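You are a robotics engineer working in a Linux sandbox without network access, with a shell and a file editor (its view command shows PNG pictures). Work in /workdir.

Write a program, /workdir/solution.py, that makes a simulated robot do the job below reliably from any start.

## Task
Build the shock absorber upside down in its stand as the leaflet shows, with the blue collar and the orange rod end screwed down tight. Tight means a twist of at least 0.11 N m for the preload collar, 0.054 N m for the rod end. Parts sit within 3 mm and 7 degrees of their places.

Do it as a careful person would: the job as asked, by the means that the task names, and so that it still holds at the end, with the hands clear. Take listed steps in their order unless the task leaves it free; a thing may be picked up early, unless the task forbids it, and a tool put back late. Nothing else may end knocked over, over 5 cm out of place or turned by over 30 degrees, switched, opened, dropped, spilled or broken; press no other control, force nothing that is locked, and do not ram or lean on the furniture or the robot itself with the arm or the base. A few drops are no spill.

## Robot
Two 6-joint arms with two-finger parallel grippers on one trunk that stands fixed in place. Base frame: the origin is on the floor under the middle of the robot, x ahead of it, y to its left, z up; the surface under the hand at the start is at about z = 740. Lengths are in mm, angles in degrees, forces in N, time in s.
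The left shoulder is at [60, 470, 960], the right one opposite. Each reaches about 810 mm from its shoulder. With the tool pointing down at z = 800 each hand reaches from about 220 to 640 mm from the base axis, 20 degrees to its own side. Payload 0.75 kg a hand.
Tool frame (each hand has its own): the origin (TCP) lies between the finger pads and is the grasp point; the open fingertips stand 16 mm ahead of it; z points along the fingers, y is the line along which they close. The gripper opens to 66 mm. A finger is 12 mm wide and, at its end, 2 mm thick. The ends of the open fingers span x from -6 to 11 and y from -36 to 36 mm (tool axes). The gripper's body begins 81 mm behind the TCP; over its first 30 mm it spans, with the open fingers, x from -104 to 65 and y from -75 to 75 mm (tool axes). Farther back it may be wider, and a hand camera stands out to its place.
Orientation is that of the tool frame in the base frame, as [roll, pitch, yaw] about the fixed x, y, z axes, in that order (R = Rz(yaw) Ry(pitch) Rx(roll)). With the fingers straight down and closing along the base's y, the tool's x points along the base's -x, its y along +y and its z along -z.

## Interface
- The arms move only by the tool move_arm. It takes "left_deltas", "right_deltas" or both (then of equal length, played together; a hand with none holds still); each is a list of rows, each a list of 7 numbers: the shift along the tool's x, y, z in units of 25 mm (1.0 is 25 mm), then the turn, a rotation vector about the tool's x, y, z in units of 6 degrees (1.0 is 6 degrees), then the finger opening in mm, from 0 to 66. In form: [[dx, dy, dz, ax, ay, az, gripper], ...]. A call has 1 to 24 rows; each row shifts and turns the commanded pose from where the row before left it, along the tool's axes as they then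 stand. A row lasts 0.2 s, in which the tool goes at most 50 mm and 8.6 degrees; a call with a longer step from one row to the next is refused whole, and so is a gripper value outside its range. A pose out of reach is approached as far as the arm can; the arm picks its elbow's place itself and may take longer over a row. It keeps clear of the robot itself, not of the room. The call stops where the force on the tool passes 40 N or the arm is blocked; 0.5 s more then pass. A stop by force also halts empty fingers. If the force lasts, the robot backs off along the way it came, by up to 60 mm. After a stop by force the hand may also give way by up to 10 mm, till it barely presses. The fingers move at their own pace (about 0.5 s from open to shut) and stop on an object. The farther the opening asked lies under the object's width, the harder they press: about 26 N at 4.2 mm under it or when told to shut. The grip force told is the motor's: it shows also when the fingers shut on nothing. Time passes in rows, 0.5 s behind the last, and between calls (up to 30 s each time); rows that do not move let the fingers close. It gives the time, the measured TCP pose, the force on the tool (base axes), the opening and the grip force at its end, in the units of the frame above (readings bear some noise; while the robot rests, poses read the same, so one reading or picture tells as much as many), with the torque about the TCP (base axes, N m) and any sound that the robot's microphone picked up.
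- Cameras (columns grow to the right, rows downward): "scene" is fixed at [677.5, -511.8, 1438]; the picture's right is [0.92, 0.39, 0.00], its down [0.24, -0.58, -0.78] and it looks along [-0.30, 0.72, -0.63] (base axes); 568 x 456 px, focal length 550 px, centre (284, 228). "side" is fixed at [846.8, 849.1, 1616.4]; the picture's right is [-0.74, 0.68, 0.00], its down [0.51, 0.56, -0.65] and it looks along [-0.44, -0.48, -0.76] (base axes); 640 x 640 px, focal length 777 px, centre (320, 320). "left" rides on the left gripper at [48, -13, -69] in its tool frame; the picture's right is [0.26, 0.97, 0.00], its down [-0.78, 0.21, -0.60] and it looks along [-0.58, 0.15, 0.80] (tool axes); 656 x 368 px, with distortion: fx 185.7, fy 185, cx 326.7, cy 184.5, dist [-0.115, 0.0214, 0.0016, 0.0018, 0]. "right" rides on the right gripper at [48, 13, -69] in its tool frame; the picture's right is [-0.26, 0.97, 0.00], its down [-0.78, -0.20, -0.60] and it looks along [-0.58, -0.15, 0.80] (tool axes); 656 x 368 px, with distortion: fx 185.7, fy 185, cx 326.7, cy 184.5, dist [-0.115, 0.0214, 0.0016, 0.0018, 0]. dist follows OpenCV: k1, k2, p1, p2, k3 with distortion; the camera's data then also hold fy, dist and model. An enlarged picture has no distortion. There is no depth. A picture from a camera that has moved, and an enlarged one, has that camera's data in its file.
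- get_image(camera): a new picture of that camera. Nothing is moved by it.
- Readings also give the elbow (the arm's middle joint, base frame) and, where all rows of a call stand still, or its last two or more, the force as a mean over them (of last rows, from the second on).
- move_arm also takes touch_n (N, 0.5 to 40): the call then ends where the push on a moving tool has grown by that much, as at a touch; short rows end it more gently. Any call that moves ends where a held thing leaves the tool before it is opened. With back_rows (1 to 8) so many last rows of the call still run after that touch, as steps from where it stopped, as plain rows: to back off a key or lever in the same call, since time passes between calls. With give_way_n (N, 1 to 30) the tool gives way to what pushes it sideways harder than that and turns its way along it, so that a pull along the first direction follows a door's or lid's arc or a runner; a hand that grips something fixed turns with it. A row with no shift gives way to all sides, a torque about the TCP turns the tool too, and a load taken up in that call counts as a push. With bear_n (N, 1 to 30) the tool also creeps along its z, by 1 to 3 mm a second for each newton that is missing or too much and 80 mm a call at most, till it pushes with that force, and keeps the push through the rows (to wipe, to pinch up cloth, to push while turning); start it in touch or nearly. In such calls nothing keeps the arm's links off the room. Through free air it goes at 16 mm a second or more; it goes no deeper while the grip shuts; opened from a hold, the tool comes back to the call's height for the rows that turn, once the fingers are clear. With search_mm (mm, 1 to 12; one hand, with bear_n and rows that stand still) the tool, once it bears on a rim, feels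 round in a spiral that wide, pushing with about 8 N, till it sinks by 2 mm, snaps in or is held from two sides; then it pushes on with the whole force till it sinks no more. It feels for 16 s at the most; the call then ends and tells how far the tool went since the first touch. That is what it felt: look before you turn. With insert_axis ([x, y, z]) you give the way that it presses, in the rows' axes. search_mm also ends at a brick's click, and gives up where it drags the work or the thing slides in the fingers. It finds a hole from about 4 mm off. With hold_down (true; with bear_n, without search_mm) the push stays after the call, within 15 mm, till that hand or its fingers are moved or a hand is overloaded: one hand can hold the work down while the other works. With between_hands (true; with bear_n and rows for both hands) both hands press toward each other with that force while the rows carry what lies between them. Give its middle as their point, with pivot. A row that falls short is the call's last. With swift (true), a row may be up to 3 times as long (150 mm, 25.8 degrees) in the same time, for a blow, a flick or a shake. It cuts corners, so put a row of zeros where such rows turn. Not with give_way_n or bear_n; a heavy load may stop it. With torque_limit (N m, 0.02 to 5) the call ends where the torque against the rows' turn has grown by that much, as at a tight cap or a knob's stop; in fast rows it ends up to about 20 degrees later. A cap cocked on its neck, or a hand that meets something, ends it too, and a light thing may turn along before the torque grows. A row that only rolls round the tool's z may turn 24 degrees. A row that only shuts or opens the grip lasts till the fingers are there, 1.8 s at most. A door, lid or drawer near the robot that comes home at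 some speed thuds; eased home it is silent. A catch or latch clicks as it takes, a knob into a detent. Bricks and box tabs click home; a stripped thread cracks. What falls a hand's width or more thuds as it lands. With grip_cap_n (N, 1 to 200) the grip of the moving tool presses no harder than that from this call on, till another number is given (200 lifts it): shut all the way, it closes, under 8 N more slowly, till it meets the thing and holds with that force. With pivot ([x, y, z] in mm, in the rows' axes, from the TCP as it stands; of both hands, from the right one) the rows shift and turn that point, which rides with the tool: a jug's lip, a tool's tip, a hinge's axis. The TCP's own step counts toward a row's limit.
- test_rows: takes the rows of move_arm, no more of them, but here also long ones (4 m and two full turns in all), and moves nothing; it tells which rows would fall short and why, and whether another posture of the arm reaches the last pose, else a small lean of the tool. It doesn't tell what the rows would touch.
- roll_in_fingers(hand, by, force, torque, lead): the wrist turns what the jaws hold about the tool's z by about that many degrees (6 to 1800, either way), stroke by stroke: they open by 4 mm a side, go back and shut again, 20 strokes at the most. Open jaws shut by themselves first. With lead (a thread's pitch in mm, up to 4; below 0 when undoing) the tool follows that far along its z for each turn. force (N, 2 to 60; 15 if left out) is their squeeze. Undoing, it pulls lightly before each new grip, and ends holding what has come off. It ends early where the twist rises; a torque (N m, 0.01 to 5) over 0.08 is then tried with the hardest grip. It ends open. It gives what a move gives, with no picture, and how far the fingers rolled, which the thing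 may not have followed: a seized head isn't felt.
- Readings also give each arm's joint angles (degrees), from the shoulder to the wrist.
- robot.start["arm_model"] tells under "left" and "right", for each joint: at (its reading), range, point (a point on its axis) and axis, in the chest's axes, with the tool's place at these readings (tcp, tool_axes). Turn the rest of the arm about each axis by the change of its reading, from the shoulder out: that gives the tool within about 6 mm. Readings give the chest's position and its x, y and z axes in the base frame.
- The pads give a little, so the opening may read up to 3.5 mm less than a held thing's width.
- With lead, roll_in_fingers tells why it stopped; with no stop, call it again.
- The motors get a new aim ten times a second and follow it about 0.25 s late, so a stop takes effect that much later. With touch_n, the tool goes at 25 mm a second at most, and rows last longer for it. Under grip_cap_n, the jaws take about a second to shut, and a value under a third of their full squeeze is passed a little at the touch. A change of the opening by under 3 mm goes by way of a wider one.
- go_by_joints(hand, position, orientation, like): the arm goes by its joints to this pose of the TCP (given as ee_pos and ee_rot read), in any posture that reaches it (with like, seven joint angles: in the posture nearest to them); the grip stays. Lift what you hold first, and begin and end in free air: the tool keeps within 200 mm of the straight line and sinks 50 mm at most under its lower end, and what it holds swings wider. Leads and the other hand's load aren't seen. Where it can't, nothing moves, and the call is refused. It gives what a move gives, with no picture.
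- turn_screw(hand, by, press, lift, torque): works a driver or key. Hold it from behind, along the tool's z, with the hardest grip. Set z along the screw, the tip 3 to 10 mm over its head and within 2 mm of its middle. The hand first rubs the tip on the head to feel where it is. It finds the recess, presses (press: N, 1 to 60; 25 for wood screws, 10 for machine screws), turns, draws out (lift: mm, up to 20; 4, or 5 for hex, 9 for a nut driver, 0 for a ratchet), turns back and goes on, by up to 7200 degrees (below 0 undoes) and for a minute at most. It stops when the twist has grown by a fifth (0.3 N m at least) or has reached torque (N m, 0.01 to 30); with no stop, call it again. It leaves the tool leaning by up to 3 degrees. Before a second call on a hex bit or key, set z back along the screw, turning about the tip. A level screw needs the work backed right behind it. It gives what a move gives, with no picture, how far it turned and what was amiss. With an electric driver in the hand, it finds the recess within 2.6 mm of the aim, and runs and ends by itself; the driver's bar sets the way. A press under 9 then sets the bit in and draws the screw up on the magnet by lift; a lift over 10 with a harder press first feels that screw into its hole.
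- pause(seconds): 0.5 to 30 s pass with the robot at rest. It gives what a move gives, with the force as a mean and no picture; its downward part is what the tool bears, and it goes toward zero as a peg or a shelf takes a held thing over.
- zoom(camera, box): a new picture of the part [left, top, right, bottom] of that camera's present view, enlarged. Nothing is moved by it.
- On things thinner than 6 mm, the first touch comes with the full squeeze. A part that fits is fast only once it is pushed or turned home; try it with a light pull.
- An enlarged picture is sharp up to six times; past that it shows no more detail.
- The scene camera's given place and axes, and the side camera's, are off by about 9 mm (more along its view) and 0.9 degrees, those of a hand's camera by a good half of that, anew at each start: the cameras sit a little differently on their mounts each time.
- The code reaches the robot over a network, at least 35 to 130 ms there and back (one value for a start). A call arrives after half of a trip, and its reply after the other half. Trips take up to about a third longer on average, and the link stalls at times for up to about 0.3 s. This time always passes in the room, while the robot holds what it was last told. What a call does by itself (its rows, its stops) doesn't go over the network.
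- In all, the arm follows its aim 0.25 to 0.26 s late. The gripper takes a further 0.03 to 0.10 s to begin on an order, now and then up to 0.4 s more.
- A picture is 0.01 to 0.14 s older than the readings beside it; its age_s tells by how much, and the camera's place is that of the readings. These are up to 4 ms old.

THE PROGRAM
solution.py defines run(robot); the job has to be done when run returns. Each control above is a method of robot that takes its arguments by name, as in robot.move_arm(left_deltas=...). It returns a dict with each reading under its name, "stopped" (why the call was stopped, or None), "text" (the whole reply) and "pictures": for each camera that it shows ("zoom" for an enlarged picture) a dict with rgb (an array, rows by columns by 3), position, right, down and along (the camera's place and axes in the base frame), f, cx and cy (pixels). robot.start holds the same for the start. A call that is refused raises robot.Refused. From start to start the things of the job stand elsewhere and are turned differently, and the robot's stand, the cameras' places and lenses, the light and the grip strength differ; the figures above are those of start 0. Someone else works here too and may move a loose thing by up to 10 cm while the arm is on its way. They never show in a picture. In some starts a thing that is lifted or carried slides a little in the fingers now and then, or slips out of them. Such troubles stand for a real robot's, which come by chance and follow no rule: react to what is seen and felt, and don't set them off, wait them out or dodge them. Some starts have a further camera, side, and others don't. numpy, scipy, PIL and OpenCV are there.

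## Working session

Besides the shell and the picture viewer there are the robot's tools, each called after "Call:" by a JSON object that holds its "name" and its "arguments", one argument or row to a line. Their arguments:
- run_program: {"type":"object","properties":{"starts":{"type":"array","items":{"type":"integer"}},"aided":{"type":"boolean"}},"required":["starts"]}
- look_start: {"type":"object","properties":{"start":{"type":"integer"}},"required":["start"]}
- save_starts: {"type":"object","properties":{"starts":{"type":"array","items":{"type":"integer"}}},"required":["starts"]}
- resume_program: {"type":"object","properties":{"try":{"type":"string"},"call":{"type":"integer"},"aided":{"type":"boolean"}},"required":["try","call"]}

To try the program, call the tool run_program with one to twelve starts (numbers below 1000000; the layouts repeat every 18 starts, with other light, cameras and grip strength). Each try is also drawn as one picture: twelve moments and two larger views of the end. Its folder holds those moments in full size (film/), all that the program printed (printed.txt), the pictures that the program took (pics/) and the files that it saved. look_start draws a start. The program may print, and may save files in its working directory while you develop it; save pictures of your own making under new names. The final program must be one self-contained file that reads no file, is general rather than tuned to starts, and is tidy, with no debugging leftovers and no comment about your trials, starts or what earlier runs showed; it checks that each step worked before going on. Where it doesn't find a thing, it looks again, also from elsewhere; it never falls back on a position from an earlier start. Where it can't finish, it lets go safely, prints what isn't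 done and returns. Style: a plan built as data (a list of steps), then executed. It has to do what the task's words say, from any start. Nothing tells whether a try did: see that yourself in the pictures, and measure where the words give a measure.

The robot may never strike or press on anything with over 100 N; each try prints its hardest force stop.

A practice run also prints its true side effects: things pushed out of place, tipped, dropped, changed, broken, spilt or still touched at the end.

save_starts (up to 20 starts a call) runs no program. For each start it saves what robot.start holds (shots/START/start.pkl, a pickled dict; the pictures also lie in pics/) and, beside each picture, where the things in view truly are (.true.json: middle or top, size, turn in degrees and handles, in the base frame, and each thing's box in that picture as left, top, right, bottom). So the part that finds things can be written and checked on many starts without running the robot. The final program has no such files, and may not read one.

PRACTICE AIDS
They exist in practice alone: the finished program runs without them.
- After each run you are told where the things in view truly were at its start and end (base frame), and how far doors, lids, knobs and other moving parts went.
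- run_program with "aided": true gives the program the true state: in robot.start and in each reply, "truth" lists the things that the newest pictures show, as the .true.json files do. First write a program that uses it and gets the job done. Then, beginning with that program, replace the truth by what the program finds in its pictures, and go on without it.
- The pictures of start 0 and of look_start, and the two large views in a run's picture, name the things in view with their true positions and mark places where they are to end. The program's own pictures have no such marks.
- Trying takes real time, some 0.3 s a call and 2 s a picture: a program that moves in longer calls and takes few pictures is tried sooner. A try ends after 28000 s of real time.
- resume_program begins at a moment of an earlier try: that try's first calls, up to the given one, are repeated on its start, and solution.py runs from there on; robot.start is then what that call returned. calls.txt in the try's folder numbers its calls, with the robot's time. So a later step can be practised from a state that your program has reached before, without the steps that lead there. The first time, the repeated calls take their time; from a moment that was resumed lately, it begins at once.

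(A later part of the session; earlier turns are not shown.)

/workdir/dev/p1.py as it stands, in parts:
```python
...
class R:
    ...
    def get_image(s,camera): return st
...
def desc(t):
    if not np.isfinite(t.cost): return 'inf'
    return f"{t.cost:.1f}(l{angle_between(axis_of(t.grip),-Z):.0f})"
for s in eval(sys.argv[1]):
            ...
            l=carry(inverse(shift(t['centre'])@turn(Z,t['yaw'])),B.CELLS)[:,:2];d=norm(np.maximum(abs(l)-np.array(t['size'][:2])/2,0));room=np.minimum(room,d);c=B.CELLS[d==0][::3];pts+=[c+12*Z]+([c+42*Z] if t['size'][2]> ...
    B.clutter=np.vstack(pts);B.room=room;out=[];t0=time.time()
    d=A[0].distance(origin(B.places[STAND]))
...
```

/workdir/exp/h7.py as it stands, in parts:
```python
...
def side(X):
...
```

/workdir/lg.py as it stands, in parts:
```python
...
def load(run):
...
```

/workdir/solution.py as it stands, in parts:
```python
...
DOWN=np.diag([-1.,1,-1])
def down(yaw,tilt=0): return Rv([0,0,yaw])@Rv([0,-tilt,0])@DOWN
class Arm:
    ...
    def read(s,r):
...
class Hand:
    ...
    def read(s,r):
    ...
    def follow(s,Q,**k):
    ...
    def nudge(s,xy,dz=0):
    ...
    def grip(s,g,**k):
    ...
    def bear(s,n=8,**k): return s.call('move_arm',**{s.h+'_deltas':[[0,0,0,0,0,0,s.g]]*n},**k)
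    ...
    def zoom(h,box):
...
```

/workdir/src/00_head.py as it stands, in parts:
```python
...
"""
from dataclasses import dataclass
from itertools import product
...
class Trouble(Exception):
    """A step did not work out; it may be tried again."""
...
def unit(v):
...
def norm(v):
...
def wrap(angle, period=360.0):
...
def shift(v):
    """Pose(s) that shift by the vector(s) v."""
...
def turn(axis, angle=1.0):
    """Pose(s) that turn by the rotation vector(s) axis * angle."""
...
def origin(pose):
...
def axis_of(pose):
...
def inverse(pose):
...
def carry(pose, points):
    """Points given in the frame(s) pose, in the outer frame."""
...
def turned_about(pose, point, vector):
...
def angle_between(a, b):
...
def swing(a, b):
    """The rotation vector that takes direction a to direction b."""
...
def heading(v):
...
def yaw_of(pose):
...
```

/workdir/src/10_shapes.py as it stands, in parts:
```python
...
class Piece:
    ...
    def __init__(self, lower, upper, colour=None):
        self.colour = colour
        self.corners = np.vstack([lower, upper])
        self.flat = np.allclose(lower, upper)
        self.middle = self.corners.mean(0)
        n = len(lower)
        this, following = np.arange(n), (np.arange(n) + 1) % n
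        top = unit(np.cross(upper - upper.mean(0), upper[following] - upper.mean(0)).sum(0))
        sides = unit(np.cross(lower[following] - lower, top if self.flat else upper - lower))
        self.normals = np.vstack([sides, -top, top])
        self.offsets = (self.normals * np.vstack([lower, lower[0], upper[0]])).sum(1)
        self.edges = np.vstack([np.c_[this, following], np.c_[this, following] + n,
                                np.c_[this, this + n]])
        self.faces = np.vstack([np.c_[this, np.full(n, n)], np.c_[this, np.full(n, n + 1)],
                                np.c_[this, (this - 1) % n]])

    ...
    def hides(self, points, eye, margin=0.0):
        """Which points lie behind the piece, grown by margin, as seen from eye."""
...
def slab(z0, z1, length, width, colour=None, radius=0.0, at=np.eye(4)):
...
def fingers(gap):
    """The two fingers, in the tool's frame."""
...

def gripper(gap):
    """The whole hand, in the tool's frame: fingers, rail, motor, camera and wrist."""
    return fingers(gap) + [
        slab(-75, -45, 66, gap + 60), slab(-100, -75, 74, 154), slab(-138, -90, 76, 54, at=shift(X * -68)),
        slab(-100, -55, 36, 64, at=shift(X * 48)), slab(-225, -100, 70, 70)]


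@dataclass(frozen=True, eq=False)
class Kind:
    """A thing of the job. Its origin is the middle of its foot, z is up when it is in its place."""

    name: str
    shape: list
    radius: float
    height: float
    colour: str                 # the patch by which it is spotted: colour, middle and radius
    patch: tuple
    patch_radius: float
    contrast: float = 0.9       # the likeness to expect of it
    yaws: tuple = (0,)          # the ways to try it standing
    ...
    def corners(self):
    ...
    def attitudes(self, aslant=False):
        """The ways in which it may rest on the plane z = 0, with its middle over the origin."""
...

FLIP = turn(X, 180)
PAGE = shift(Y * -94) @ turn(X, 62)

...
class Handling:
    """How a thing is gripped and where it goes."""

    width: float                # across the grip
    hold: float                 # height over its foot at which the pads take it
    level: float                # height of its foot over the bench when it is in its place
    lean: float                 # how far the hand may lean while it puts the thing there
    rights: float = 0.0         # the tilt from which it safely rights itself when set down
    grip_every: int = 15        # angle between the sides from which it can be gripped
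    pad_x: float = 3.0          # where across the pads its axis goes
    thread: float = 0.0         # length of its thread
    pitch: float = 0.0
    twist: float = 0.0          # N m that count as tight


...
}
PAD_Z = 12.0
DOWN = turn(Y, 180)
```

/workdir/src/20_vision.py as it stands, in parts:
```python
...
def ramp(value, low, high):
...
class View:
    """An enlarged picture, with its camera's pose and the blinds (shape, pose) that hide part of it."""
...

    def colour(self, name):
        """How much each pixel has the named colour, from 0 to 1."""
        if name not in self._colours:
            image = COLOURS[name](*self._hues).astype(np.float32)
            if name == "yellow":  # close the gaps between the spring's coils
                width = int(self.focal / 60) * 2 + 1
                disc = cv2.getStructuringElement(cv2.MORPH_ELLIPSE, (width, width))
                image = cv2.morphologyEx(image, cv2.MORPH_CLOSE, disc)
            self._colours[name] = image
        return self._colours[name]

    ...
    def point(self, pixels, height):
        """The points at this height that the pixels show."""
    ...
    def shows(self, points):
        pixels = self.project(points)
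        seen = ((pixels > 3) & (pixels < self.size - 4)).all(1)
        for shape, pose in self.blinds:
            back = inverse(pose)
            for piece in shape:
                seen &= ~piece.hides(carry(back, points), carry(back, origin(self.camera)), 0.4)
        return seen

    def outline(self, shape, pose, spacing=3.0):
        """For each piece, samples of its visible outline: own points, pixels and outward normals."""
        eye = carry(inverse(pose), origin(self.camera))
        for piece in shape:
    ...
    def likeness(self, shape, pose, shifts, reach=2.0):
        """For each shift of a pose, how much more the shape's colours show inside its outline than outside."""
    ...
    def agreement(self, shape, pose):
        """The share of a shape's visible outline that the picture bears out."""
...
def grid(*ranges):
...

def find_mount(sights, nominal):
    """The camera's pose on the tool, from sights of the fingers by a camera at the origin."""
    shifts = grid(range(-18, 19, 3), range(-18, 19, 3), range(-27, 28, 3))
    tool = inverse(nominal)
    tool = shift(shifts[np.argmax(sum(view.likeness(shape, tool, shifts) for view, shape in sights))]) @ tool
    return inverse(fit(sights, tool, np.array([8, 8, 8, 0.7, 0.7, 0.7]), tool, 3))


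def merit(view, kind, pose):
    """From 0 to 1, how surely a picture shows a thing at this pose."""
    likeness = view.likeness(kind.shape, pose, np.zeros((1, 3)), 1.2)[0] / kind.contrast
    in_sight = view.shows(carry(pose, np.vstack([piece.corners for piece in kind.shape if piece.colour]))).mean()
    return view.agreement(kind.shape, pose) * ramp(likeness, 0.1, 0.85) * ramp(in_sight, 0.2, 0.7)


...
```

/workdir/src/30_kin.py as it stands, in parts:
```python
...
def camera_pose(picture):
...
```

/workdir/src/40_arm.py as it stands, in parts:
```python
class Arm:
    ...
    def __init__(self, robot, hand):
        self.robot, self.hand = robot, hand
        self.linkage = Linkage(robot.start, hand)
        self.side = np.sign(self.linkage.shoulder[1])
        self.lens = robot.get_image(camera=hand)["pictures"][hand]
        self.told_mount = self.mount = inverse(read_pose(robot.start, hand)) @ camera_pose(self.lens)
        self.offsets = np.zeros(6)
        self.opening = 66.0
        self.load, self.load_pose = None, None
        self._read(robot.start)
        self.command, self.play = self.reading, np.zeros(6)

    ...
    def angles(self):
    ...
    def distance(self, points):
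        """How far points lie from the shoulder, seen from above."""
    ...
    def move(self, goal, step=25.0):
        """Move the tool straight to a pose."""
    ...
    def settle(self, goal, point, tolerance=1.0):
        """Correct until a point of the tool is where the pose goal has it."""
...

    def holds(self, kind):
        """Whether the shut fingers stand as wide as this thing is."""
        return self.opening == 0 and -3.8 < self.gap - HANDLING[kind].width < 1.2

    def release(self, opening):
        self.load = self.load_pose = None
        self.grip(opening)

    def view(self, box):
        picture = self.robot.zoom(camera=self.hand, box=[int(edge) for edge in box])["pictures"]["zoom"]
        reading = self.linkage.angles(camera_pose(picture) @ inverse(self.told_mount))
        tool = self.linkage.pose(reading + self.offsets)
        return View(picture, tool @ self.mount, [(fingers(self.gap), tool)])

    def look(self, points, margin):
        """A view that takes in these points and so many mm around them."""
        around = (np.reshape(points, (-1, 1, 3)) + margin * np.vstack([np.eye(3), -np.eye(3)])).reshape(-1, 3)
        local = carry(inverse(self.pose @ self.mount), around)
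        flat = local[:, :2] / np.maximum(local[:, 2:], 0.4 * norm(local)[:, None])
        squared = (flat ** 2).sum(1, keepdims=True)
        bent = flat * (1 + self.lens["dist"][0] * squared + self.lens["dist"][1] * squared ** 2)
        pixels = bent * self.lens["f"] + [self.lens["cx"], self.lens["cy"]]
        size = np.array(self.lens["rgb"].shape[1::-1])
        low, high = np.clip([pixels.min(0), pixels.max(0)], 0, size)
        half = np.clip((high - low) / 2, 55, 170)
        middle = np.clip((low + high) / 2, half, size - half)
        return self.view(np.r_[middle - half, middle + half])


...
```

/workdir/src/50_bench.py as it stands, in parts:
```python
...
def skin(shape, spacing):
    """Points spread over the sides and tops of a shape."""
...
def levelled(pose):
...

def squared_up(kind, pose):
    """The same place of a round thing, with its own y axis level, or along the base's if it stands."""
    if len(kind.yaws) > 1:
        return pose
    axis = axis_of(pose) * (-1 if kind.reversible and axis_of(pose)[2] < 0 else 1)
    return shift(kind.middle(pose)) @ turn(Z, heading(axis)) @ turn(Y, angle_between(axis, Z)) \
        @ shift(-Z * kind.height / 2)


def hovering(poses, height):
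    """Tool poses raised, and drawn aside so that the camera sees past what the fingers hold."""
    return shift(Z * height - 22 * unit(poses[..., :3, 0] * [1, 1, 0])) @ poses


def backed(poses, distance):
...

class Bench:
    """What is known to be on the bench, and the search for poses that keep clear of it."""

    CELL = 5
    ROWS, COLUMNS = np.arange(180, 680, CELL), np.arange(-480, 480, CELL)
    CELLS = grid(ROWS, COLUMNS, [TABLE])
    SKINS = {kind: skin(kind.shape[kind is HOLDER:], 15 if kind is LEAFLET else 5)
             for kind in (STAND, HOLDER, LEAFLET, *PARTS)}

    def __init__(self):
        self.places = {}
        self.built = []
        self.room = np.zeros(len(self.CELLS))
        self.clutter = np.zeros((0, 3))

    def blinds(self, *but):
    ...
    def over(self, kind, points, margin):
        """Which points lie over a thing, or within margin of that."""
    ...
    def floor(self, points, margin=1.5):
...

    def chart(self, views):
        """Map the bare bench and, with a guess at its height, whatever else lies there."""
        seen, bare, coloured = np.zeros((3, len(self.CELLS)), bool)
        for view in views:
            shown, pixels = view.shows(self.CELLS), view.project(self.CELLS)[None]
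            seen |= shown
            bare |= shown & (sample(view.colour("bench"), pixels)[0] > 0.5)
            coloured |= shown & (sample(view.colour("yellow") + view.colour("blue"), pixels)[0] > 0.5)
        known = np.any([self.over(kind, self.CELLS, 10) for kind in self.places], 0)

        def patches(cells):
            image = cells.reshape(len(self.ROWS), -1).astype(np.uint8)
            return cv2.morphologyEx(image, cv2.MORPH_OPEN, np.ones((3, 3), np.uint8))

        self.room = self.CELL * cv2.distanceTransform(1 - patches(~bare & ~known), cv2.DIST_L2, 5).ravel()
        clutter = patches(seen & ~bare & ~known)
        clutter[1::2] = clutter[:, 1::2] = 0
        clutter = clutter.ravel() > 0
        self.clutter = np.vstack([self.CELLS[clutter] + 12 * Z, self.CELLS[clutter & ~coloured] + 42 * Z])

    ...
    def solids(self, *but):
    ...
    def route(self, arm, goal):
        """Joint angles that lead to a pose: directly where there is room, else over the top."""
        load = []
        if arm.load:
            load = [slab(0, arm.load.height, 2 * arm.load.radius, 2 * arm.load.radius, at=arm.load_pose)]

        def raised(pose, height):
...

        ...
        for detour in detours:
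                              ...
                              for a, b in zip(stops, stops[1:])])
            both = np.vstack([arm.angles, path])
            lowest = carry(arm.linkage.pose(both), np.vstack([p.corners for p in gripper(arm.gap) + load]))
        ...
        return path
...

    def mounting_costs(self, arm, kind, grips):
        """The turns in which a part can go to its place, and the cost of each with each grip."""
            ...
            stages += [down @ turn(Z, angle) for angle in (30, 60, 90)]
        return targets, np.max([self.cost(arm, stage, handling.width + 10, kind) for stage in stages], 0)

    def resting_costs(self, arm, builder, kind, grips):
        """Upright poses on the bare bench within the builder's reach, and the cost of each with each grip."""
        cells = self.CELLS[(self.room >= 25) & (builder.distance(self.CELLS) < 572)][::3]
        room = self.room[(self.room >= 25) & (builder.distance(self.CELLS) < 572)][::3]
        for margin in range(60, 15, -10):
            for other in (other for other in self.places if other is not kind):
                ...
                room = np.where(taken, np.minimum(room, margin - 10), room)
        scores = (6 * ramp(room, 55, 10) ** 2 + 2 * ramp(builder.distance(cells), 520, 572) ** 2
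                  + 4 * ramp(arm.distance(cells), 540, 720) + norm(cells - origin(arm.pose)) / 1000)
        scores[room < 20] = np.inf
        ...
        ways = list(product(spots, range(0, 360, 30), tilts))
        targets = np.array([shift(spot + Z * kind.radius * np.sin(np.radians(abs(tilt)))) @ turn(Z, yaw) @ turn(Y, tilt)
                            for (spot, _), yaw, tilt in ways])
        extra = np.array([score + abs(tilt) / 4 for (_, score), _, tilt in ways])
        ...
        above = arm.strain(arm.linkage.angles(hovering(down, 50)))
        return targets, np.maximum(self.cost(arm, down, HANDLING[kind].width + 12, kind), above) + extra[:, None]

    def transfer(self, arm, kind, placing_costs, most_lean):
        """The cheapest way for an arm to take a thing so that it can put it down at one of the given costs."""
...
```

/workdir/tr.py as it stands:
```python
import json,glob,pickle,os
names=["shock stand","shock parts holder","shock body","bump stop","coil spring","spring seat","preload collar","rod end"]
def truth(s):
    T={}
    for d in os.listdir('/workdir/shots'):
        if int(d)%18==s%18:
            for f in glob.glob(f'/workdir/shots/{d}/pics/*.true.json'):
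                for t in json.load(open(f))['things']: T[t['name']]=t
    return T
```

```bash
cd /workdir && python - <<'E'
def sub(f,*pairs):
    s=open(f).read()
    for a,b in pairs:
        assert a in s,(f,a);s=s.replace(a,b)
    open(f,'w').write(s)
open('dev/ed.py','w').write('''def sub(f,*pairs):
    import glob
    f=glob.glob('/workdir/src/'+f+'*')[0] if '/' not in f else f
    s=open(f).read()
    for a,b in pairs:
        assert a in s,(f,a);s=s.replace(a,b)
    open(f,'w').write(s)
def block(f,start,end,new):
    import glob
    f=glob.glob('/workdir/src/'+f+'*')[0]
    s=open(f).read();a=s.index(start);b=s.index(end,a+1) if end else len(s)
    open(f,'w').write(s[:a]+new+s[b:])
''')
import sys;sys.path.insert(0,'dev')
from ed import *
block('10','def gripper','@dataclass','''def gripper(gap):
    """The whole hand, in the tool's frame: fingers, their roots, rail, motor, camera and wrist."""
    roots = [slab(-75, -45, 66, 30, at=shift(Y * side * (gap / 2 + 20))) for side in (-1, 1)]
    return fingers(gap) + roots + [slab(-100, -75, 74, 154), slab(-138, -90, 76, 54, at=shift(X * -68)),
                                   slab(-100, -55, 36, 64, at=shift(X * 48)), slab(-225, -100, 70, 70)]


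''')
block('10','''    width: float ''','PAD_Z','''    widths: tuple               # across its x and y where it is gripped
    hold: float                 # height over its foot at which the pads take it
    level: float                # height of its foot over the bench when it is in its place
    lean: float                 # how far the hand may lean while it puts the thing there
    rights: float = 0.0         # the tilt from which it safely rights itself when set down
    pad_x: float = 3.0          # where across the pads its axis goes
    thread: float = 0.0         # length of its thread
    pitch: float = 0.0
    twist: float = 0.0          # N m that count as tight

    def grips(self, lean, shallower=0.0):
        """The tool's poses in the thing's frame, from each side on which it can be gripped."""
        sides = np.arange(0, 360, 15 if self.widths[0] == self.widths[1] else 90)
        return shift(Z * self.hold) @ turn(Z, sides) @ turn(Y, lean) @ DOWN @ shift(-self.pad() - Z * shallower)

    def pad(self):
        return np.array([self.pad_x, 0, 12.0])

    def width(self, grip):
        return np.where(abs(grip[..., 0, 1]) > 0.7, *self.widths)


HANDLING = {
    STAND: Handling((31, 25), 23, 0, 20),
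    BODY: Handling((20, 20), 50, 15, 60),
    COLLAR: Handling((32, 32), 5.5, 40.8, 20, 30, pad_x=2.0, thread=3, pitch=1, twist=0.11),
    BUMP_STOP: Handling((14, 14), 6, 86.3, 20, 20),
    SPRING: Handling((26, 26), 48, 49.5, 20),
    SEAT: Handling((28.5, 28.5), 7, 109.3, 20, 30),
    ROD_END: Handling((16, 8), 15, 122.5, 0, 10, pad_x=0.5, thread=3, pitch=0.5, twist=0.054),
}
''')
sub('10',('PAD_Z = 12.0\nDOWN = turn(Y, 180)\n',''),('FLIP = turn(X, 180)\n','FLIP, DOWN = turn(X, 180), turn(Y, 180)\n'))
block('40','    def holds','    def look','''    def holds(self):
        """Whether the shut fingers stand as wide as their load is."""
        return self.load is not None and -3.8 < self.gap - HANDLING[self.load].width(inverse(self.load_pose)) < 1.2

    def release(self, room=20.0):
        self.load = self.load_pose = None
        self.grip(self.gap + room)

    def view(self, box):
        picture = self.robot.zoom(camera=self.hand, box=[int(edge) for edge in box])["pictures"]["zoom"]
        reading = self.linkage.angles(camera_pose(picture) @ inverse(self.told_mount))
        self.reading = reading
        return View(picture, self.pose @ self.mount, [(fingers(self.gap), self.pose)])

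    def find_mount(self):
        """Find the camera's true pose on the hand from the outlines of the fingers."""
        sights = []
        for opening in (24, 45, 66):
            self.grip(opening)
            view = self.view((207, 90, 447, 230))
            view.camera, view.blinds = np.eye(4), []
            sights.append((view, fingers(self.gap)))
        shifts = grid(range(-18, 19, 3), range(-18, 19, 3), range(-27, 28, 3))
        tool = inverse(self.told_mount)
        tool = shift(shifts[np.argmax(sum(view.likeness(shape, tool, shifts) for view, shape in sights))]) @ tool
        tool = fit(sights, tool, np.array([8, 8, 8, 0.7, 0.7, 0.7]), tool, 3)
        self.mount = inverse(tool)
        return np.mean([view.agreement(shape, tool) for view, shape in sights]) > 0.6

''')
block('20','def find_mount','def merit','')
block('50','def squared_up','def hovering','''def squared_up(kind, pose):
    """A thing's pose with a slight tilt taken out, and with its own y axis level if it is round."""
    axis = axis_of(pose) * (-1 if kind.reversible and axis_of(pose)[2] < 0 else 1)
    tilt = angle_between(axis, Z)
    tilt -= wrap(tilt, 90) * (abs(wrap(tilt, 90)) < 7)
    frame = turn(Z, heading(axis)) @ turn(Y, tilt)
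    if len(kind.yaws) > 1:
        frame = turn(swing(axis, axis_of(frame))) @ shift(-origin(pose)) @ pose
    return shift(kind.middle(pose)) @ frame @ shift(-Z * kind.height / 2)


''')
block('50','@dataclass\nclass Transfer','class Bench','''@dataclass
class Grasp:
    """A way to take a thing: place is the thing's pose, grip the tool's pose in the thing's frame."""

    cost: float
    arm: Arm = None
    place: np.ndarray = None
    grip: np.ndarray = None
    direct: bool = True         # whether it goes straight to its place, or is set down first


''')
block('50','    def transfer',None,'''    def grasp(self, arm, kind, placing_costs, most_lean):
        """The cheapest way for an arm to take a thing, counting what it then costs to put it down."""
        handling, place = HANDLING[kind], squared_up(kind, self.places[kind])
        ends = [place]
        if kind.reversible and axis_of(place)[2] < 0.5:
            ends.append(place @ shift(Z * kind.height) @ DOWN)
        best = Grasp(np.inf)
        leans = sorted(np.arange(-most_lean, most_lean + 1, 10), key=abs)
        for lean, shallower, end in product(leans, (0, 2, 4), ends):
            extra = (lean / 18) ** 2 + 0.6 * shallower
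            if extra >= best.cost:
                continue
            grips = handling.grips(lean, shallower)
            tools = end @ grips
            stages = (tools, backed(tools, 25), backed(tools, 90), shift(Z * 35) @ tools)
            costs = np.max([self.cost(arm, stage, max(handling.widths) + 14, kind) for stage in stages], 0)
            costs += extra + (np.degrees(tools[:, 2, 1]) / 7) ** 2 + (handling.width(grips) - handling.widths[1]) / 2
            if costs.min() < best.cost:
                costs += placing_costs(arm, kind, grips if kind is BODY else grips[:1])[1].min(0)
            if costs.min() < best.cost:
                best = Grasp(costs.min(), arm, end, grips[costs.argmin()])
        return best

    def rolling_costs(self, kind, place):
        """The builder's upright grips on a threaded part, from its first tool roll to its last, and their costs."""
        tool = shift(carry(place, Z * HANDLING[kind].hold) + Z * HANDLING[kind].pad()[2]) @ turn(Z, yaw_of(place)) @ DOWN
        roll = self.builder.linkage.angles(tool)[5] - self.builder.offsets[5]
        tools = tool @ turn(Z, np.arange(np.ceil(-16.2 - roll / 10), 17 - roll / 10) * 10)
        return tools, self.cost(self.builder, tools, max(HANDLING[kind].widths) + 14, STAND, *PARTS)

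    def stroke(self, kind):
        """The tool's pose at the start of the longest free stroke on a threaded part, and the stroke's angle."""
        tools, costs = self.rolling_costs(kind, self.places[kind])
        free = np.r_[costs < costs.min() + 3, False]
        lengths = np.array([10 * (free[first:].argmin() - 1) for first in range(len(tools))])
        if len(kind.yaws) > 1:
            lengths[abs(wrap(yaw_of(tools) - yaw_of(self.places[kind]), 180)) > 5] = 0
        if lengths.max() < 20:
            raise Trouble(f"there is no room to turn the {kind.name}")
        return tools[lengths.argmax()], lengths.max()

    def better_stand(self):
        """The place, at most 40 mm from where the stand is, at which the builder has room and reach to screw."""
        stand = self.places[STAND]
        others = np.vstack([self.solids(STAND), self.clutter, carry(self.places[HOLDER], skin(HOLDER.shape, 10))])
        others = others[others[:, 2] < TABLE + 20]

        def cost(way):
            place = shift(way) @ stand
            room = norm(np.maximum(abs(carry(inverse(place), others)[:, :2]) - [44, 32], 0)).min() - 4
            rolling = [np.minimum(self.rolling_costs(kind, place @ shift(Z * HANDLING[kind].level))[1], 10).mean()
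                       for kind in (COLLAR, ROD_END)]
            return sum(rolling) + (3.5 + 6 * ramp(room, 10, 0) if way.any() else 0)

        ways = [np.zeros(3)]
        if cost(ways[0]) > 3.5:
            ways += list(carry(turn(Z, np.arange(0, 360, 15)), X * 39))
        return shift(min(ways, key=cost)) @ stand


''')
sub('50',('        self.built = []\n','        self.built = []\n        self.builder = None\n'),
('handling.width + 10, kind','max(handling.widths) + 14, kind'),('HANDLING[kind].width + 12','max(HANDLING[kind].widths) + 14'),
('arm, builder, kind, grips','arm, kind, grips'),
('''        cells = self.CELLS[(self.room >= 25) & (builder.distance(self.CELLS) < 572)][::3]
        room = self.room[(self.room >= 25) & (builder.distance(self.CELLS) < 572)][::3]
''','''        usable = (self.room >= 20) & (self.builder.distance(self.CELLS) < 572)
        cells, room = self.CELLS[usable], self.room[usable]
'''),('ramp(builder.distance','ramp(self.builder.distance'),
('''        targets = np.array([shift(spot + Z * kind.radius * np.sin(np.radians(abs(tilt)))) @ turn(Z, yaw) @ turn(Y, tilt)
                            for (spot, _), yaw, tilt in ways])''','''        targets = np.array([shift(spot + Z * kind.radius * np.sin(np.radians(abs(tilt))))
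                            @ turn(Z, yaw) @ turn(grips[0, :3, 1], tilt) for (spot, _), yaw, tilt in ways])'''),
('norm(cells - origin(arm.pose)) / 1000','norm(cells - origin(self.places.get(kind, arm.pose))) / 200'),
('both = np.vstack([arm.angles, path])','both = np.linspace(np.vstack([arm.angles, path[:-1]]), path, 4, axis=1).reshape(-1, 6)'))
E
cat > src/60_job.py <<'E'
# --------------------------------------------------------------------- job

# Where a hand looks out from, above everything on the bench: x, y to its own side, lean, and yaw to that side.
LOOKOUTS = ((300, 150, 0, -15), (380, 110, 5, -15), (430, 130, 15, -15))
TURNED_LOOKOUTS = ((400, 60, 0, 40), (440, 170, 0, -100))
FAR_LOOKOUTS = ((260, 330, 0, 0), (450, 330, 10, 0), (500, 220, 25, -30), (440, 170, 0, 150))
PARKED = (295, 380, 0, -25)
TILES = ((137, 0, 347, 180), (307, 0, 517, 180))
WIDE = (137, 0, 517, 210)
NEARBY = grid(range(-8, 9), range(-8, 9), [0]) * 1.5
SEEN, CLEARLY_SEEN = 0.35, 0.55


def lookout(arm, x, y, lean, yaw, height=1045):
    return shift([x, arm.side * y, height]) @ turn(Z, arm.side * yaw) @ turn(Y, -lean) @ DOWN


class Job:
    def __init__(self, robot):
        self.arms = [Arm(robot, hand) for hand in ("left", "right")]
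        self.bench = Bench()
        self.places = self.bench.places

    # ---- moving about

    def travel(self, arm, goal):
        """Take an arm to a pose, with the other one out of the way."""
        for other in self.arms:
            if other is not arm:
                self.park(other)
        arm.follow(self.bench.route(arm, goal))

    def park(self, arm):
        goal = lookout(arm, *PARKED, height=1090)
        if norm(origin(arm.pose) - origin(goal)) > 30:
            arm.follow(self.bench.route(arm, goal))

    def raise_hands(self):
        for arm in self.arms:
            arm.move(shift(Z * max(0, 1060 - origin(arm.pose)[2])) @ arm.pose)

    def withdraw(self):
        for arm in self.arms:
            self.park(arm)

    # ---- looking

    def calibrate(self):
        sightings = []
        for arm in self.arms:
            mounted, before = False, len(sightings)
            for where in LOOKOUTS[::-1] + TURNED_LOOKOUTS:
                self.travel(arm, lookout(arm, *where))
                mounted = mounted or arm.find_mount()
                wide = arm.view(WIDE)
                for kind in (STAND, HOLDER) if mounted else ():
                    sure, pose = spot(wide, kind)
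                    if sure > SEEN:
                        view = arm.look(carry(pose, kind.corners()), 8)
                        sure, pose = refine(view, kind, [pose], np.array([10, 10, 10, 4, 4, 4]))
                    if sure > CLEARLY_SEEN:
                        sightings.append((arm, kind, arm.pose, pose))
            if len(sightings) < before + 3:
                raise Trouble(f"the {arm.hand} camera saw too little of the stand and the holder")
        calibrate(sightings)

    def survey(self, *wanted):
        """Find all loose things; where a wanted one is missing, look from farther afield too."""
        loose = [kind for kind in (STAND, HOLDER, LEAFLET, BODY, SPRING, COLLAR, ROD_END, SEAT, BUMP_STOP)
                 if kind not in self.bench.built and (kind in PARTS or not self.bench.built)]
        views = []
        for lookouts in (LOOKOUTS, TURNED_LOOKOUTS + FAR_LOOKOUTS):
            for arm in sorted(self.arms, key=lambda arm: abs(origin(arm.pose)[1])):
                arm.opening = 66
                for where in lookouts:
                    self.travel(arm, lookout(arm, *where))
                    views += [arm.view(box) for box in TILES]
            for kind in loose:
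                self.places.pop(kind, None)
            missing = [kind for kind in loose if not self.recognise(kind, views) and kind in (wanted or loose)]
            if not missing:
                break
        self.bench.chart([view.behind(self.bench.blinds()) for view in views])
        if missing:
            raise Trouble("cannot find the " + ", ".join(kind.name for kind in missing))
        self.bench.builder = min(self.arms, key=lambda arm: arm.distance(origin(self.places[STAND])))

    def recognise(self, kind, views):
        """Note where a thing shows best in these views. Gives whether it shows at all."""
        def allowed(point):
            return 150 < point[0] < 750 and not (kind is COLLAR and self.bench.over(STAND, point, -22))

        sure, pose = max((spot(view.behind(self.bench.blinds(kind) if kind in PARTS else []), kind, allowed)
                          for view in views), key=lambda found: found[0])
        if sure > SEEN:
            self.places[kind] = self.bench.rested(kind, pose) if kind in PARTS else levelled(pose)
        return sure > SEEN

    def examine(self, arm, kind, any_way_up=False):
        """Measure a loose thing from close by. Gives how far it is from where it was thought to be."""
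        old = self.places[kind]
        view = arm.look(carry(old, kind.corners()), 14).behind(self.bench.blinds(kind))
        guesses, spread = [old], np.array([5, 5, 0.3, 0.3, 0.3, 8])
        if any_way_up:
            middle = kind.middle(old)
            guesses += [shift([*middle[:2], self.bench.floor(middle)]) @ pose for pose in kind.attitudes(True)]
        if any_way_up or angle_between(axis_of(old), Z) > 5:
            spread = np.array([5, 5, 1, 5, 5, 15])
        sure, pose = refine(view, kind, guesses, spread, shifts=NEARBY)
        if sure > SEEN:
            self.places[kind] = self.bench.rested(kind, pose) if any_way_up else pose
            return norm(kind.middle(pose) - kind.middle(old))
        if not self.recognise(kind, [arm.view(WIDE)]):
            if kind in PARTS:
                del self.places[kind]
            raise Trouble(f"the {kind.name} is not where it was")
        return np.inf

    def examine_stand(self, arm):
        """Measure the stand, and the shock in it, as this arm sees them from where it is."""
        old = levelled(self.places[STAND])
        for reach in (10, 110):
            view = arm.look(carry(old, STAND.corners()), reach)
            guess = old if reach == 10 else spot(view, STAND)[1]
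            sure, pose = refine(view.behind(self.bench.blinds() + arm.blinds()), STAND, [] if guess is None else [guess],
                                np.array([5, 5, 3, 0.03, 0.03, 10]), 4, NEARBY)
            if sure > SEEN:
                break
        else:
            raise Trouble("the stand is not where it was")
        moved = pose @ inverse(self.places[STAND])
        for kind in (STAND, *self.bench.built):
            self.places[kind] = moved @ self.places[kind]

    def examine_shaft(self, arm):
        """Measure how the body leans in its slot."""
        body = self.bench.seated(BODY)
        view = arm.look(carry(body, BODY.corners()), 8).behind(self.bench.blinds(BODY) + arm.blinds())
        self.places[BODY] = fit([(view, BODY.shape[1:])], body, np.array([0.1, 0.1, 0.1, 0.2, 0.2, 0]), body, 1.5)

    def examine_load(self, arm):
        """Measure how the held part sits in the fingers."""
        kind = arm.load
        if not arm.holds():
            raise Trouble(f"the {kind.name} has slipped from the fingers")
        view = arm.look(carry(arm.pose @ arm.load_pose, kind.corners()), 6)
        held, pad = arm.pose @ arm.load_pose, carry(arm.pose, HANDLING[kind].pad())
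        slides = grid(range(-5, 6), [0], range(-5, 6)) @ arm.pose[:3, :3].T
        spread = np.array([2, 0.1, 2, 0.1, 3, 0.1])
        sure, pose = refine(view, kind, [held], spread, 1.5, axes=arm.pose)
        if sure < CLEARLY_SEEN:
            guesses = [turned_about(held, pad, arm.pose[:3, 1] * angle) for angle in range(-30, 31, 10)]
            sure, pose = max((sure + 0.05, pose), refine(view, kind, guesses, spread, 2, slides, arm.pose),
                             key=lambda found: found[0])
        if sure > 0.2:
            arm.load_pose = inverse(arm.pose) @ pose

    def examine_mounted(self, arm, kind):
        """Measure a part on the shock. Gives its height over its place, or None if it is not there."""
        seated = self.bench.seated(kind)
        view = arm.look(carry(seated, kind.corners()), 10).behind(self.bench.blinds(kind))
        if kind is BODY:
            view.blinds.append((STAND.shape, self.places[STAND]))
        guesses = [seated @ shift(Z * height) @ turn(Z, yaw)
                   for height in (0, 3) for yaw in (kind.yaws if kind is ROD_END else [0])]
        sure, pose = refine(view, kind, guesses, np.array([0.5, 0.5, 2, 0.5, 0.5, 15 * (kind is ROD_END)]))
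        off = origin(inverse(seated) @ pose)
        if sure < SEEN or norm(off[:2]) > 4:
            return None
        self.places[kind] = pose
        return off[2]

    # ---- taking and putting

    def choose_grasp(self, kind):
        """Take a part straight to its place where that is easy; else have either arm set it down handier first."""
        bench = self.bench
        if kind is STAND:
            return bench.grasp(bench.builder, kind, lambda *_: (None, np.zeros(1)), HANDLING[kind].lean)
        grasps = [bench.grasp(arm, kind, bench.mounting_costs, HANDLING[kind].lean)
                  for arm in (self.arms if kind is BODY else [bench.builder])]
        if kind is not BODY and grasps[0].cost > 8:
            for arm in self.arms:
                grasp = bench.grasp(arm, kind, bench.resting_costs, 60)
                grasps.append(replace(grasp, cost=grasp.cost + 8, direct=False))
        return min(grasps, key=lambda grasp: grasp.cost)

    def approach(self, kind):
        """Bring open fingers close over a thing that has been seen twice in the same place."""
        examined = False
        for _ in range(8):
            grasp = self.choose_grasp(kind)
            if grasp.arm is None:
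                raise Trouble(f"no hand can get at the {kind.name}")
            arm, self.places[kind] = grasp.arm, grasp.place
            arm.opening = float(HANDLING[kind].width(grasp.grip)) + 14
            self.travel(arm, backed(grasp.place @ grasp.grip, 90))
            if not examined:
                examined = self.examine(arm, kind, kind not in (STAND, BODY)) < 15
                if kind is BODY:
                    self.align_with_holder(arm)
                continue
            arm.move(backed(grasp.place @ grasp.grip, 28))
            examined = self.examine(arm, kind) < 5
            if examined:
                return grasp
        raise Trouble(f"the {kind.name} does not stay put")

    def align_with_holder(self, arm):
        """A body standing in the holder hides its tab, which lies along the holder."""
        if axis_of(self.places[BODY])[2] > 0.9:
            self.examine(arm, HOLDER)
            self.places[BODY] = shift(origin(self.places[BODY])) @ turn(Z, yaw_of(self.places[HOLDER]))

    def take(self, kind):
        """Grip a thing where it lies."""
        grasp = self.approach(kind)
        arm, pad = grasp.arm, HANDLING[kind].pad()

        def goal():
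            place = self.places[kind]
            if len(kind.yaws) == 1:
                place = shift(kind.middle(place) - kind.middle(grasp.place)) @ grasp.place
            return place @ grasp.grip

        arm.settle(backed(goal(), 18), pad, 2)
        arm.move(backed(goal(), 5), 6)
        arm.settle(goal(), pad)
        if self.examine(arm, kind) > 4:
            raise Trouble(f"the {kind.name} has moved")
        arm.settle(goal(), pad)
        held = inverse(arm.pose) @ goal() @ inverse(grasp.grip)
        held[1, 3] = inverse(grasp.grip)[1, 3]
        arm.grip(0)
        arm.load, arm.load_pose = kind, held
        if not arm.holds():
            raise Trouble(f"the fingers missed the {kind.name}")
        return grasp

    def lift(self, arm):
        kind = arm.load
        start, foot = arm.pose, origin(arm.load_pose)
        del self.places[kind]
        for height in (6, 12, 18) if kind is BODY else ():
            arm.nudge(foot, carry(start, foot) - carry(arm.pose, foot), (origin(arm.pose) - origin(start))[2] - height)
        arm.move(shift(Z * 35) @ start, 10)
        self.examine_load(arm)

    def set_down(self, arm):
        """Stand the held part upright on a bare spot."""
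        kind = arm.load
        for _ in range(2):
            targets, costs = self.bench.resting_costs(arm, kind, inverse(arm.load_pose)[None])
            if not np.isfinite(costs.min()):
                raise Trouble(f"the {kind.name} cannot be set down as it is held")
            target, before = targets[costs.argmin()], arm.load_pose
            self.travel(arm, shift(Z * 30) @ target @ inverse(arm.load_pose))
            self.examine_load(arm)
            if angle_between(axis_of(before), axis_of(arm.load_pose)) < 5:
                break
        arm.move(shift(Z * 12) @ target @ inverse(arm.load_pose), 8)
        arm.lower(origin(arm.load_pose), shift(origin(target)), origin(target)[2] - 0.5, 3, 5)
        arm.release(14)
        self.places[kind] = levelled(target)
        arm.move(backed(arm.pose, 50), 12)

    def insert(self, arm):
        """Lower the held part into its place and let go of it there."""
        kind, handling = arm.load, HANDLING[arm.load]
        way_in = self.bench.way_in(kind)

        def tool_at(height):
            return self.bench.seated(kind) @ shift(Z * height) @ spin @ inverse(arm.load_pose)

        def lower(height, step, tolerance):
            line = self.bench.seated(kind) @ shift(aside)
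            return arm.lower(origin(arm.load_pose), line, origin(line)[2] + height, step, tolerance)

        for aside in [np.zeros(3)] * 2 + list(carry(turn(Z, [0, 180, 90, 270]), X * 1.5)):
            targets, costs = self.bench.mounting_costs(arm, kind, inverse(arm.load_pose)[None])
            if not np.isfinite(costs.min()):
                break
            spin = inverse(self.bench.seated(kind)) @ targets[costs.argmin()]
            self.travel(arm, hovering(tool_at(way_in), 18))
            self.examine_stand(arm)
            if kind is not BODY:
                self.examine_shaft(arm)
            self.examine_load(arm)
            arm.move(tool_at(way_in + 12), 8)
            lower(way_in + 4, 4, 1.5)
            self.examine_load(arm)
            if lower(way_in - 4, 2.5, 0.6) and lower(handling.thread + 6, 6, 1.5):
                lower(handling.thread, 3, 1.0)
            height = carry(inverse(self.bench.seated(kind)) @ arm.pose, origin(arm.load_pose))[2]
            if height < handling.thread + 2:
                if kind is ROD_END:
                    arm.bear(3)
                    arm.roll(90, 12)
                    arm.bear(-3)
                above = hovering(tool_at(way_in), 18)
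                arm.release()
                self.places[kind] = self.bench.seated(kind)
                arm.move(backed(arm.pose, 30), 10)
                self.travel(arm, shift(Z * 40 * (kind is BODY)) @ above)
                return
            arm.move(tool_at(way_in + 12), 8)
        raise Trouble(f"the {kind.name} does not go into its place")

    # ---- the steps

    def position_stand(self):
        """Slide the stand a little if the builder lacks the reach or the room to screw where it is."""
        goal = self.bench.better_stand()
        if norm(origin(goal) - origin(self.places[STAND])) > 10:
            arm = self.take(STAND).arm
            tool = shift((origin(goal) - origin(self.places[STAND])) * [1, 1, 0]) @ arm.pose
            arm.move(tool, 5)
            arm.settle(tool, HANDLING[STAND].pad(), 1.5)
            self.places[STAND] = levelled(arm.pose @ arm.load_pose)
            arm.release(30)
            arm.move(backed(tool, 80), 12)
            self.examine_stand(arm)

    def mount(self, kind):
        """Bring a part to its place on the shock and see that it is there."""
        for _ in range(4):
            holding = [arm for arm in self.arms if arm.load is kind]
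            if holding:
                break
            if kind not in self.places:
                self.survey(kind)
            grasp = self.take(kind)
            self.lift(grasp.arm)
            if not grasp.direct:
                self.set_down(grasp.arm)
        else:
            raise Trouble(f"the {kind.name} cannot be brought within reach")
        self.insert(holding[0])
        self.examine_stand(holding[0])
        height = self.examine_mounted(holding[0], kind)
        if height is None or height > HANDLING[kind].thread + 3:
            print("DOUBT", kind.name, height)
        self.bench.built.append(kind)

    def tighten(self, kind):
        """Screw a part down, stroke by stroke, until it is so tight that it begins to take the stand along."""
        arm, handling = self.bench.builder, HANDLING[kind]
        middle = handling.pad() * Z
        arm.opening = max(handling.widths) + 14
        self.travel(arm, backed(self.bench.stroke(kind)[0], self.bench.way_in(kind) + 20))
        self.examine_stand(arm)
        self.examine_mounted(arm, kind)
        arm.move(backed(self.bench.stroke(kind)[0], 12), 15)
        turned, tight = 0.0, False
        while not tight:
            if turned > 360 * (handling.thread / handling.pitch + 3):
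                raise Trouble(f"the {kind.name} turns without getting tight")
            tool, length = self.bench.stroke(kind)
            arm.roll(arm.linkage.angles(tool)[5] - arm.angles[5] - 4, 20)
            arm.roll(4, 4)
            idle = arm.twist
            self.examine_stand(arm)
            if self.examine_mounted(arm, kind) is None:
                print("DOUBT", kind.name)
            tools = self.bench.rolling_costs(kind, self.places[kind])[0]
            arm.settle(shift(origin(tools[0]) - origin(tool)) @ tool, middle, 0.8)
            arm.grip(0)
            if not -3.8 < arm.gap - min(handling.widths) < 1.2:
                raise Trouble(f"the fingers missed the {kind.name}")
            arm.bear(2)
            first = arm.angles[5]
            tight = self.wind(arm, kind, first + length, idle)
            turned += arm.angles[5] - first
            self.places[kind] = self.places[kind] @ turn(Z, yaw_of(arm.pose) - yaw_of(self.places[kind]))
            arm.bear(-2)
            arm.grip(max(handling.widths) + 14)
        arm.move(backed(arm.pose, self.bench.way_in(kind) + 20), 15)

    def wind(self, arm, kind, last, idle):
        """Turn the gripped part up to the tool roll last. Gives whether it has become tight."""
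        yaw, stiff = yaw_of(self.places[STAND]), False
        while arm.angles[5] < last - 3:
            stopped = arm.roll(min(6 if stiff else 20, last - arm.angles[5]), 11, torque_limit=0.15)
            stiff = bool(stopped) or arm.twist - idle > 0.07
            if stiff or arm.angles[5] >= last - 3:
                self.examine_stand(arm)
                if wrap(yaw - yaw_of(self.places[STAND])) > 1.5 or arm.twist - idle > 0.4:
                    return True
        return False

    def recover(self):
        """After a trouble, open fingers that no longer hold what they should."""
        for arm in self.arms:
            if arm.opening == 0 and not arm.holds():
                arm.release(30)


@dataclass(frozen=True)
class Step:
    what: str
    action: object
    arguments: tuple = ()
    tries: int = 5


PLAN = [
    Step("raise the hands", Job.raise_hands),
    Step("calibrate cameras and arms", Job.calibrate, tries=2),
    Step("find the things", Job.survey, tries=2),
    Step("bring the stand within reach", Job.position_stand),
    Step("put the shock body into the stand", Job.mount, (BODY,)),
    Step("put the preload collar on", Job.mount, (COLLAR,)),
    Step("screw the preload collar tight", Job.tighten, (COLLAR,)),
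    Step("put the bump stop on", Job.mount, (BUMP_STOP,)),
    Step("put the coil spring on", Job.mount, (SPRING,)),
    Step("put the spring seat on", Job.mount, (SEAT,)),
    Step("put the rod end on", Job.mount, (ROD_END,)),
    Step("screw the rod end tight", Job.tighten, (ROD_END,)),
    Step("take the hands clear", Job.withdraw),
]


def perform(job, step):
    for _ in range(step.tries):
        try:
            step.action(job, *step.arguments)
            return True
        except Trouble as trouble:
            print(f"{step.what}: {trouble}")
            job.recover()
    return False


def run(robot):
    job = Job(robot)
    for number, step in enumerate(PLAN):
        if not perform(job, step):
            print("Not done: " + "; ".join(step.what for step in PLAN[number:]))
            return
    print("The shock absorber is built.")
E
cd dev; python - <<'E'
from ed import *
sub('00',('import dataclass','import dataclass, replace'),('from dataclasses','from copy import copy\nfrom dataclasses'))
sub('20',('''    def colour(self''','''    def behind(self, blinds):
        """The same view with further blinds."""
        view = copy(self)
        view.blinds = self.blinds + list(blinds)
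        return view

    def colour(self'''))
sub('40',('''    def release''','''    def blinds(self):
        return [(self.load.shape, self.pose @ self.load_pose)] if self.load else []

    def release'''),('''        reading = self.linkage.angles(camera_pose(picture) @ inverse(self.told_mount))
        self.reading = reading
''','''        self.reading = self.linkage.angles(camera_pose(picture) @ inverse(self.told_mount))
'''),('robot.get_image(camera=hand)["pictures"]','robot.start["pictures"]'))
sub('50',('''    def chart''','''    def rested(self, kind, pose):
        """A part's pose, squared up, and set on the floor under it unless it is aslant."""
        pose = squared_up(kind, pose)
        lowest = carry(pose, kind.corners())[:, 2].min()
        floors = self.floor(kind.middle(pose) + grid((-4, 4), (-4, 4), [0]), 0)
        aslant = abs(wrap(angle_between(axis_of(pose), Z), 90)) > 1
        level = np.clip(lowest, TABLE, TABLE + 6) if aslant else floors[abs(floors - lowest).argmin()]
        return shift(Z * (level + kind.corners()[:, 2].min() * abs(axis_of(pose)[2]) - lowest)) @ pose

    def chart'''))
sub('20',('''            back = inverse(pose)
            for piece in shape:
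                seen &= ~piece.hides(carry(back, points), carry(back, origin(self.camera)), 0.4)
''','''            back = inverse(pose)
            local, eye = carry(back, points), carry(back, origin(self.camera))
            rays = unit(local - eye)
            for piece in shape:
                near = seen & ((rays @ (piece.middle - eye)) ** 2 > norm(piece.middle - eye) ** 2 - piece.span ** 2)
                if near.any():
                    seen[near] = ~piece.hides(local[near], eye, 0.4)
'''))
sub('10',('''        n = len(lower)
''','''        self.span = norm(self.corners - self.middle).max() + 1
        n = len(lower)
'''))
E
cat > tail.py <<'E'


# ======================= development only =======================
import pickle, time, traceback
np.set_printoptions(precision=1, suppress=True, linewidth=220)
cv2.setNumThreads(1)
class Log:
    def __init__(s, robot):
        s.r = robot; s.start = robot.start; s.Refused = robot.Refused; s.truth = {}; s.age = {}; s.log = []; s.ev = []; s.log.append(('start', {}, s.slim(robot.start))); s.t = 0
    def slim(s, r):
        for t in r.get('truth', []): s.truth[t['name']] = t; s.age[t['name']] = len(s.log)
        r = {k: v for k, v in r.items() if k != 'text'}
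        r['pictures'] = {c: {k: (cv2.imencode('.jpg', v[..., ::-1], [1, 96, cv2.IMWRITE_JPEG_SAMPLING_FACTOR, cv2.IMWRITE_JPEG_SAMPLING_FACTOR_444])[1] if k == 'rgb' else v) for k, v in p.items()} for c, p in r.get('pictures', {}).items()}; return r
    def __getattr__(s, n):
        def f(**k):
            r = getattr(s.r, n)(**k); s.log.append((n, k, s.slim(r))); s.t = r.get('time_s', s.t)
            x = [l for l in r['text'].split('\n') if n != 'zoom' and l and not l.startswith(('left_', 'right_', 'chest', 'time_s', 'left joints', 'right joints', 'truth'))]
            if x: say('   !!', ' / '.join(x)[:260])
            return r
        return f
def say(*a): print(f'{len(LOG.log)-1:4d}', *a)
TN = {'stand': 'shock stand', 'holder': 'shock parts holder'}
def versus(kind, pose):
    if pose is None: return 'none'
    t = LOG.truth.get(TN.get(kind.name, kind.name)); m = kind.middle(pose)
    s = f'{m} y{yaw_of(pose):.1f} t{angle_between(axis_of(pose), Z):.1f}'
    return s + (f" | err {m - t['centre']} y{t['yaw']:.0f} t{t['tilt']}{'' if LOG.age[t['name']] >= len(LOG.log)-2 else ' (old)'}" if t else '')
DEPTH = [0]
_spot, _refine, _view = spot, refine, Arm.view
def spot(view, kind, *a):
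    DEPTH[0] += 1; r = _spot(view, kind, *a); DEPTH[0] -= 1; return r
def refine(view, kind, *a, **k):
    r = _refine(view, kind, *a, **k)
    if not DEPTH[0]:
        say(f'      see {kind.name} {r[0]:.2f}', versus(kind, r[1]))
        LOG.ev.append(dict(call=view.call, kind=kind.name, merit=r[0], pose=r[1], camera=view.camera, args=a, kw=k, blinds=[(next((K.name for K in (STAND, *PARTS) if K.shape is sh), view.gap), P) for sh, P in view.blinds]))
    return r
def view_(self, box):
    v = _view(self, box); v.call = len(LOG.log) - 1; v.gap = self.gap; LOG.log[-1][2]['camera'] = v.camera; LOG.log[-1][2]['tool'] = self.pose; return v
Arm.view = view_
def trace(cls, name, after, before=None):
    f = getattr(cls, name)
    def g(self, *a, **k):
        if before: say(before(self, *a))
        r = f(self, *a, **k); x = after and after(self, r, *a)
        if x: say(x)
        return r
    setattr(cls, name, g)
TR = []
def _l(s, r, point, line, height, *a):
    x = f'      lower to {height:.1f} {r} ' + ' '.join(f'({p[0]:.1f},{p[1]:.1f},{p[2] + origin(line)[2]:.1f}|{F:.0f})' for P, F in TR for p in [carry(inverse(line) @ P, point)]); return x
_lower, _settle = Arm.lower, Arm.settle
def lower_(s, *a): TR.clear(); r = _lower(s, *a); say(_l(s, r, *a)); return r
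def settle_(s, goal, point, *a):
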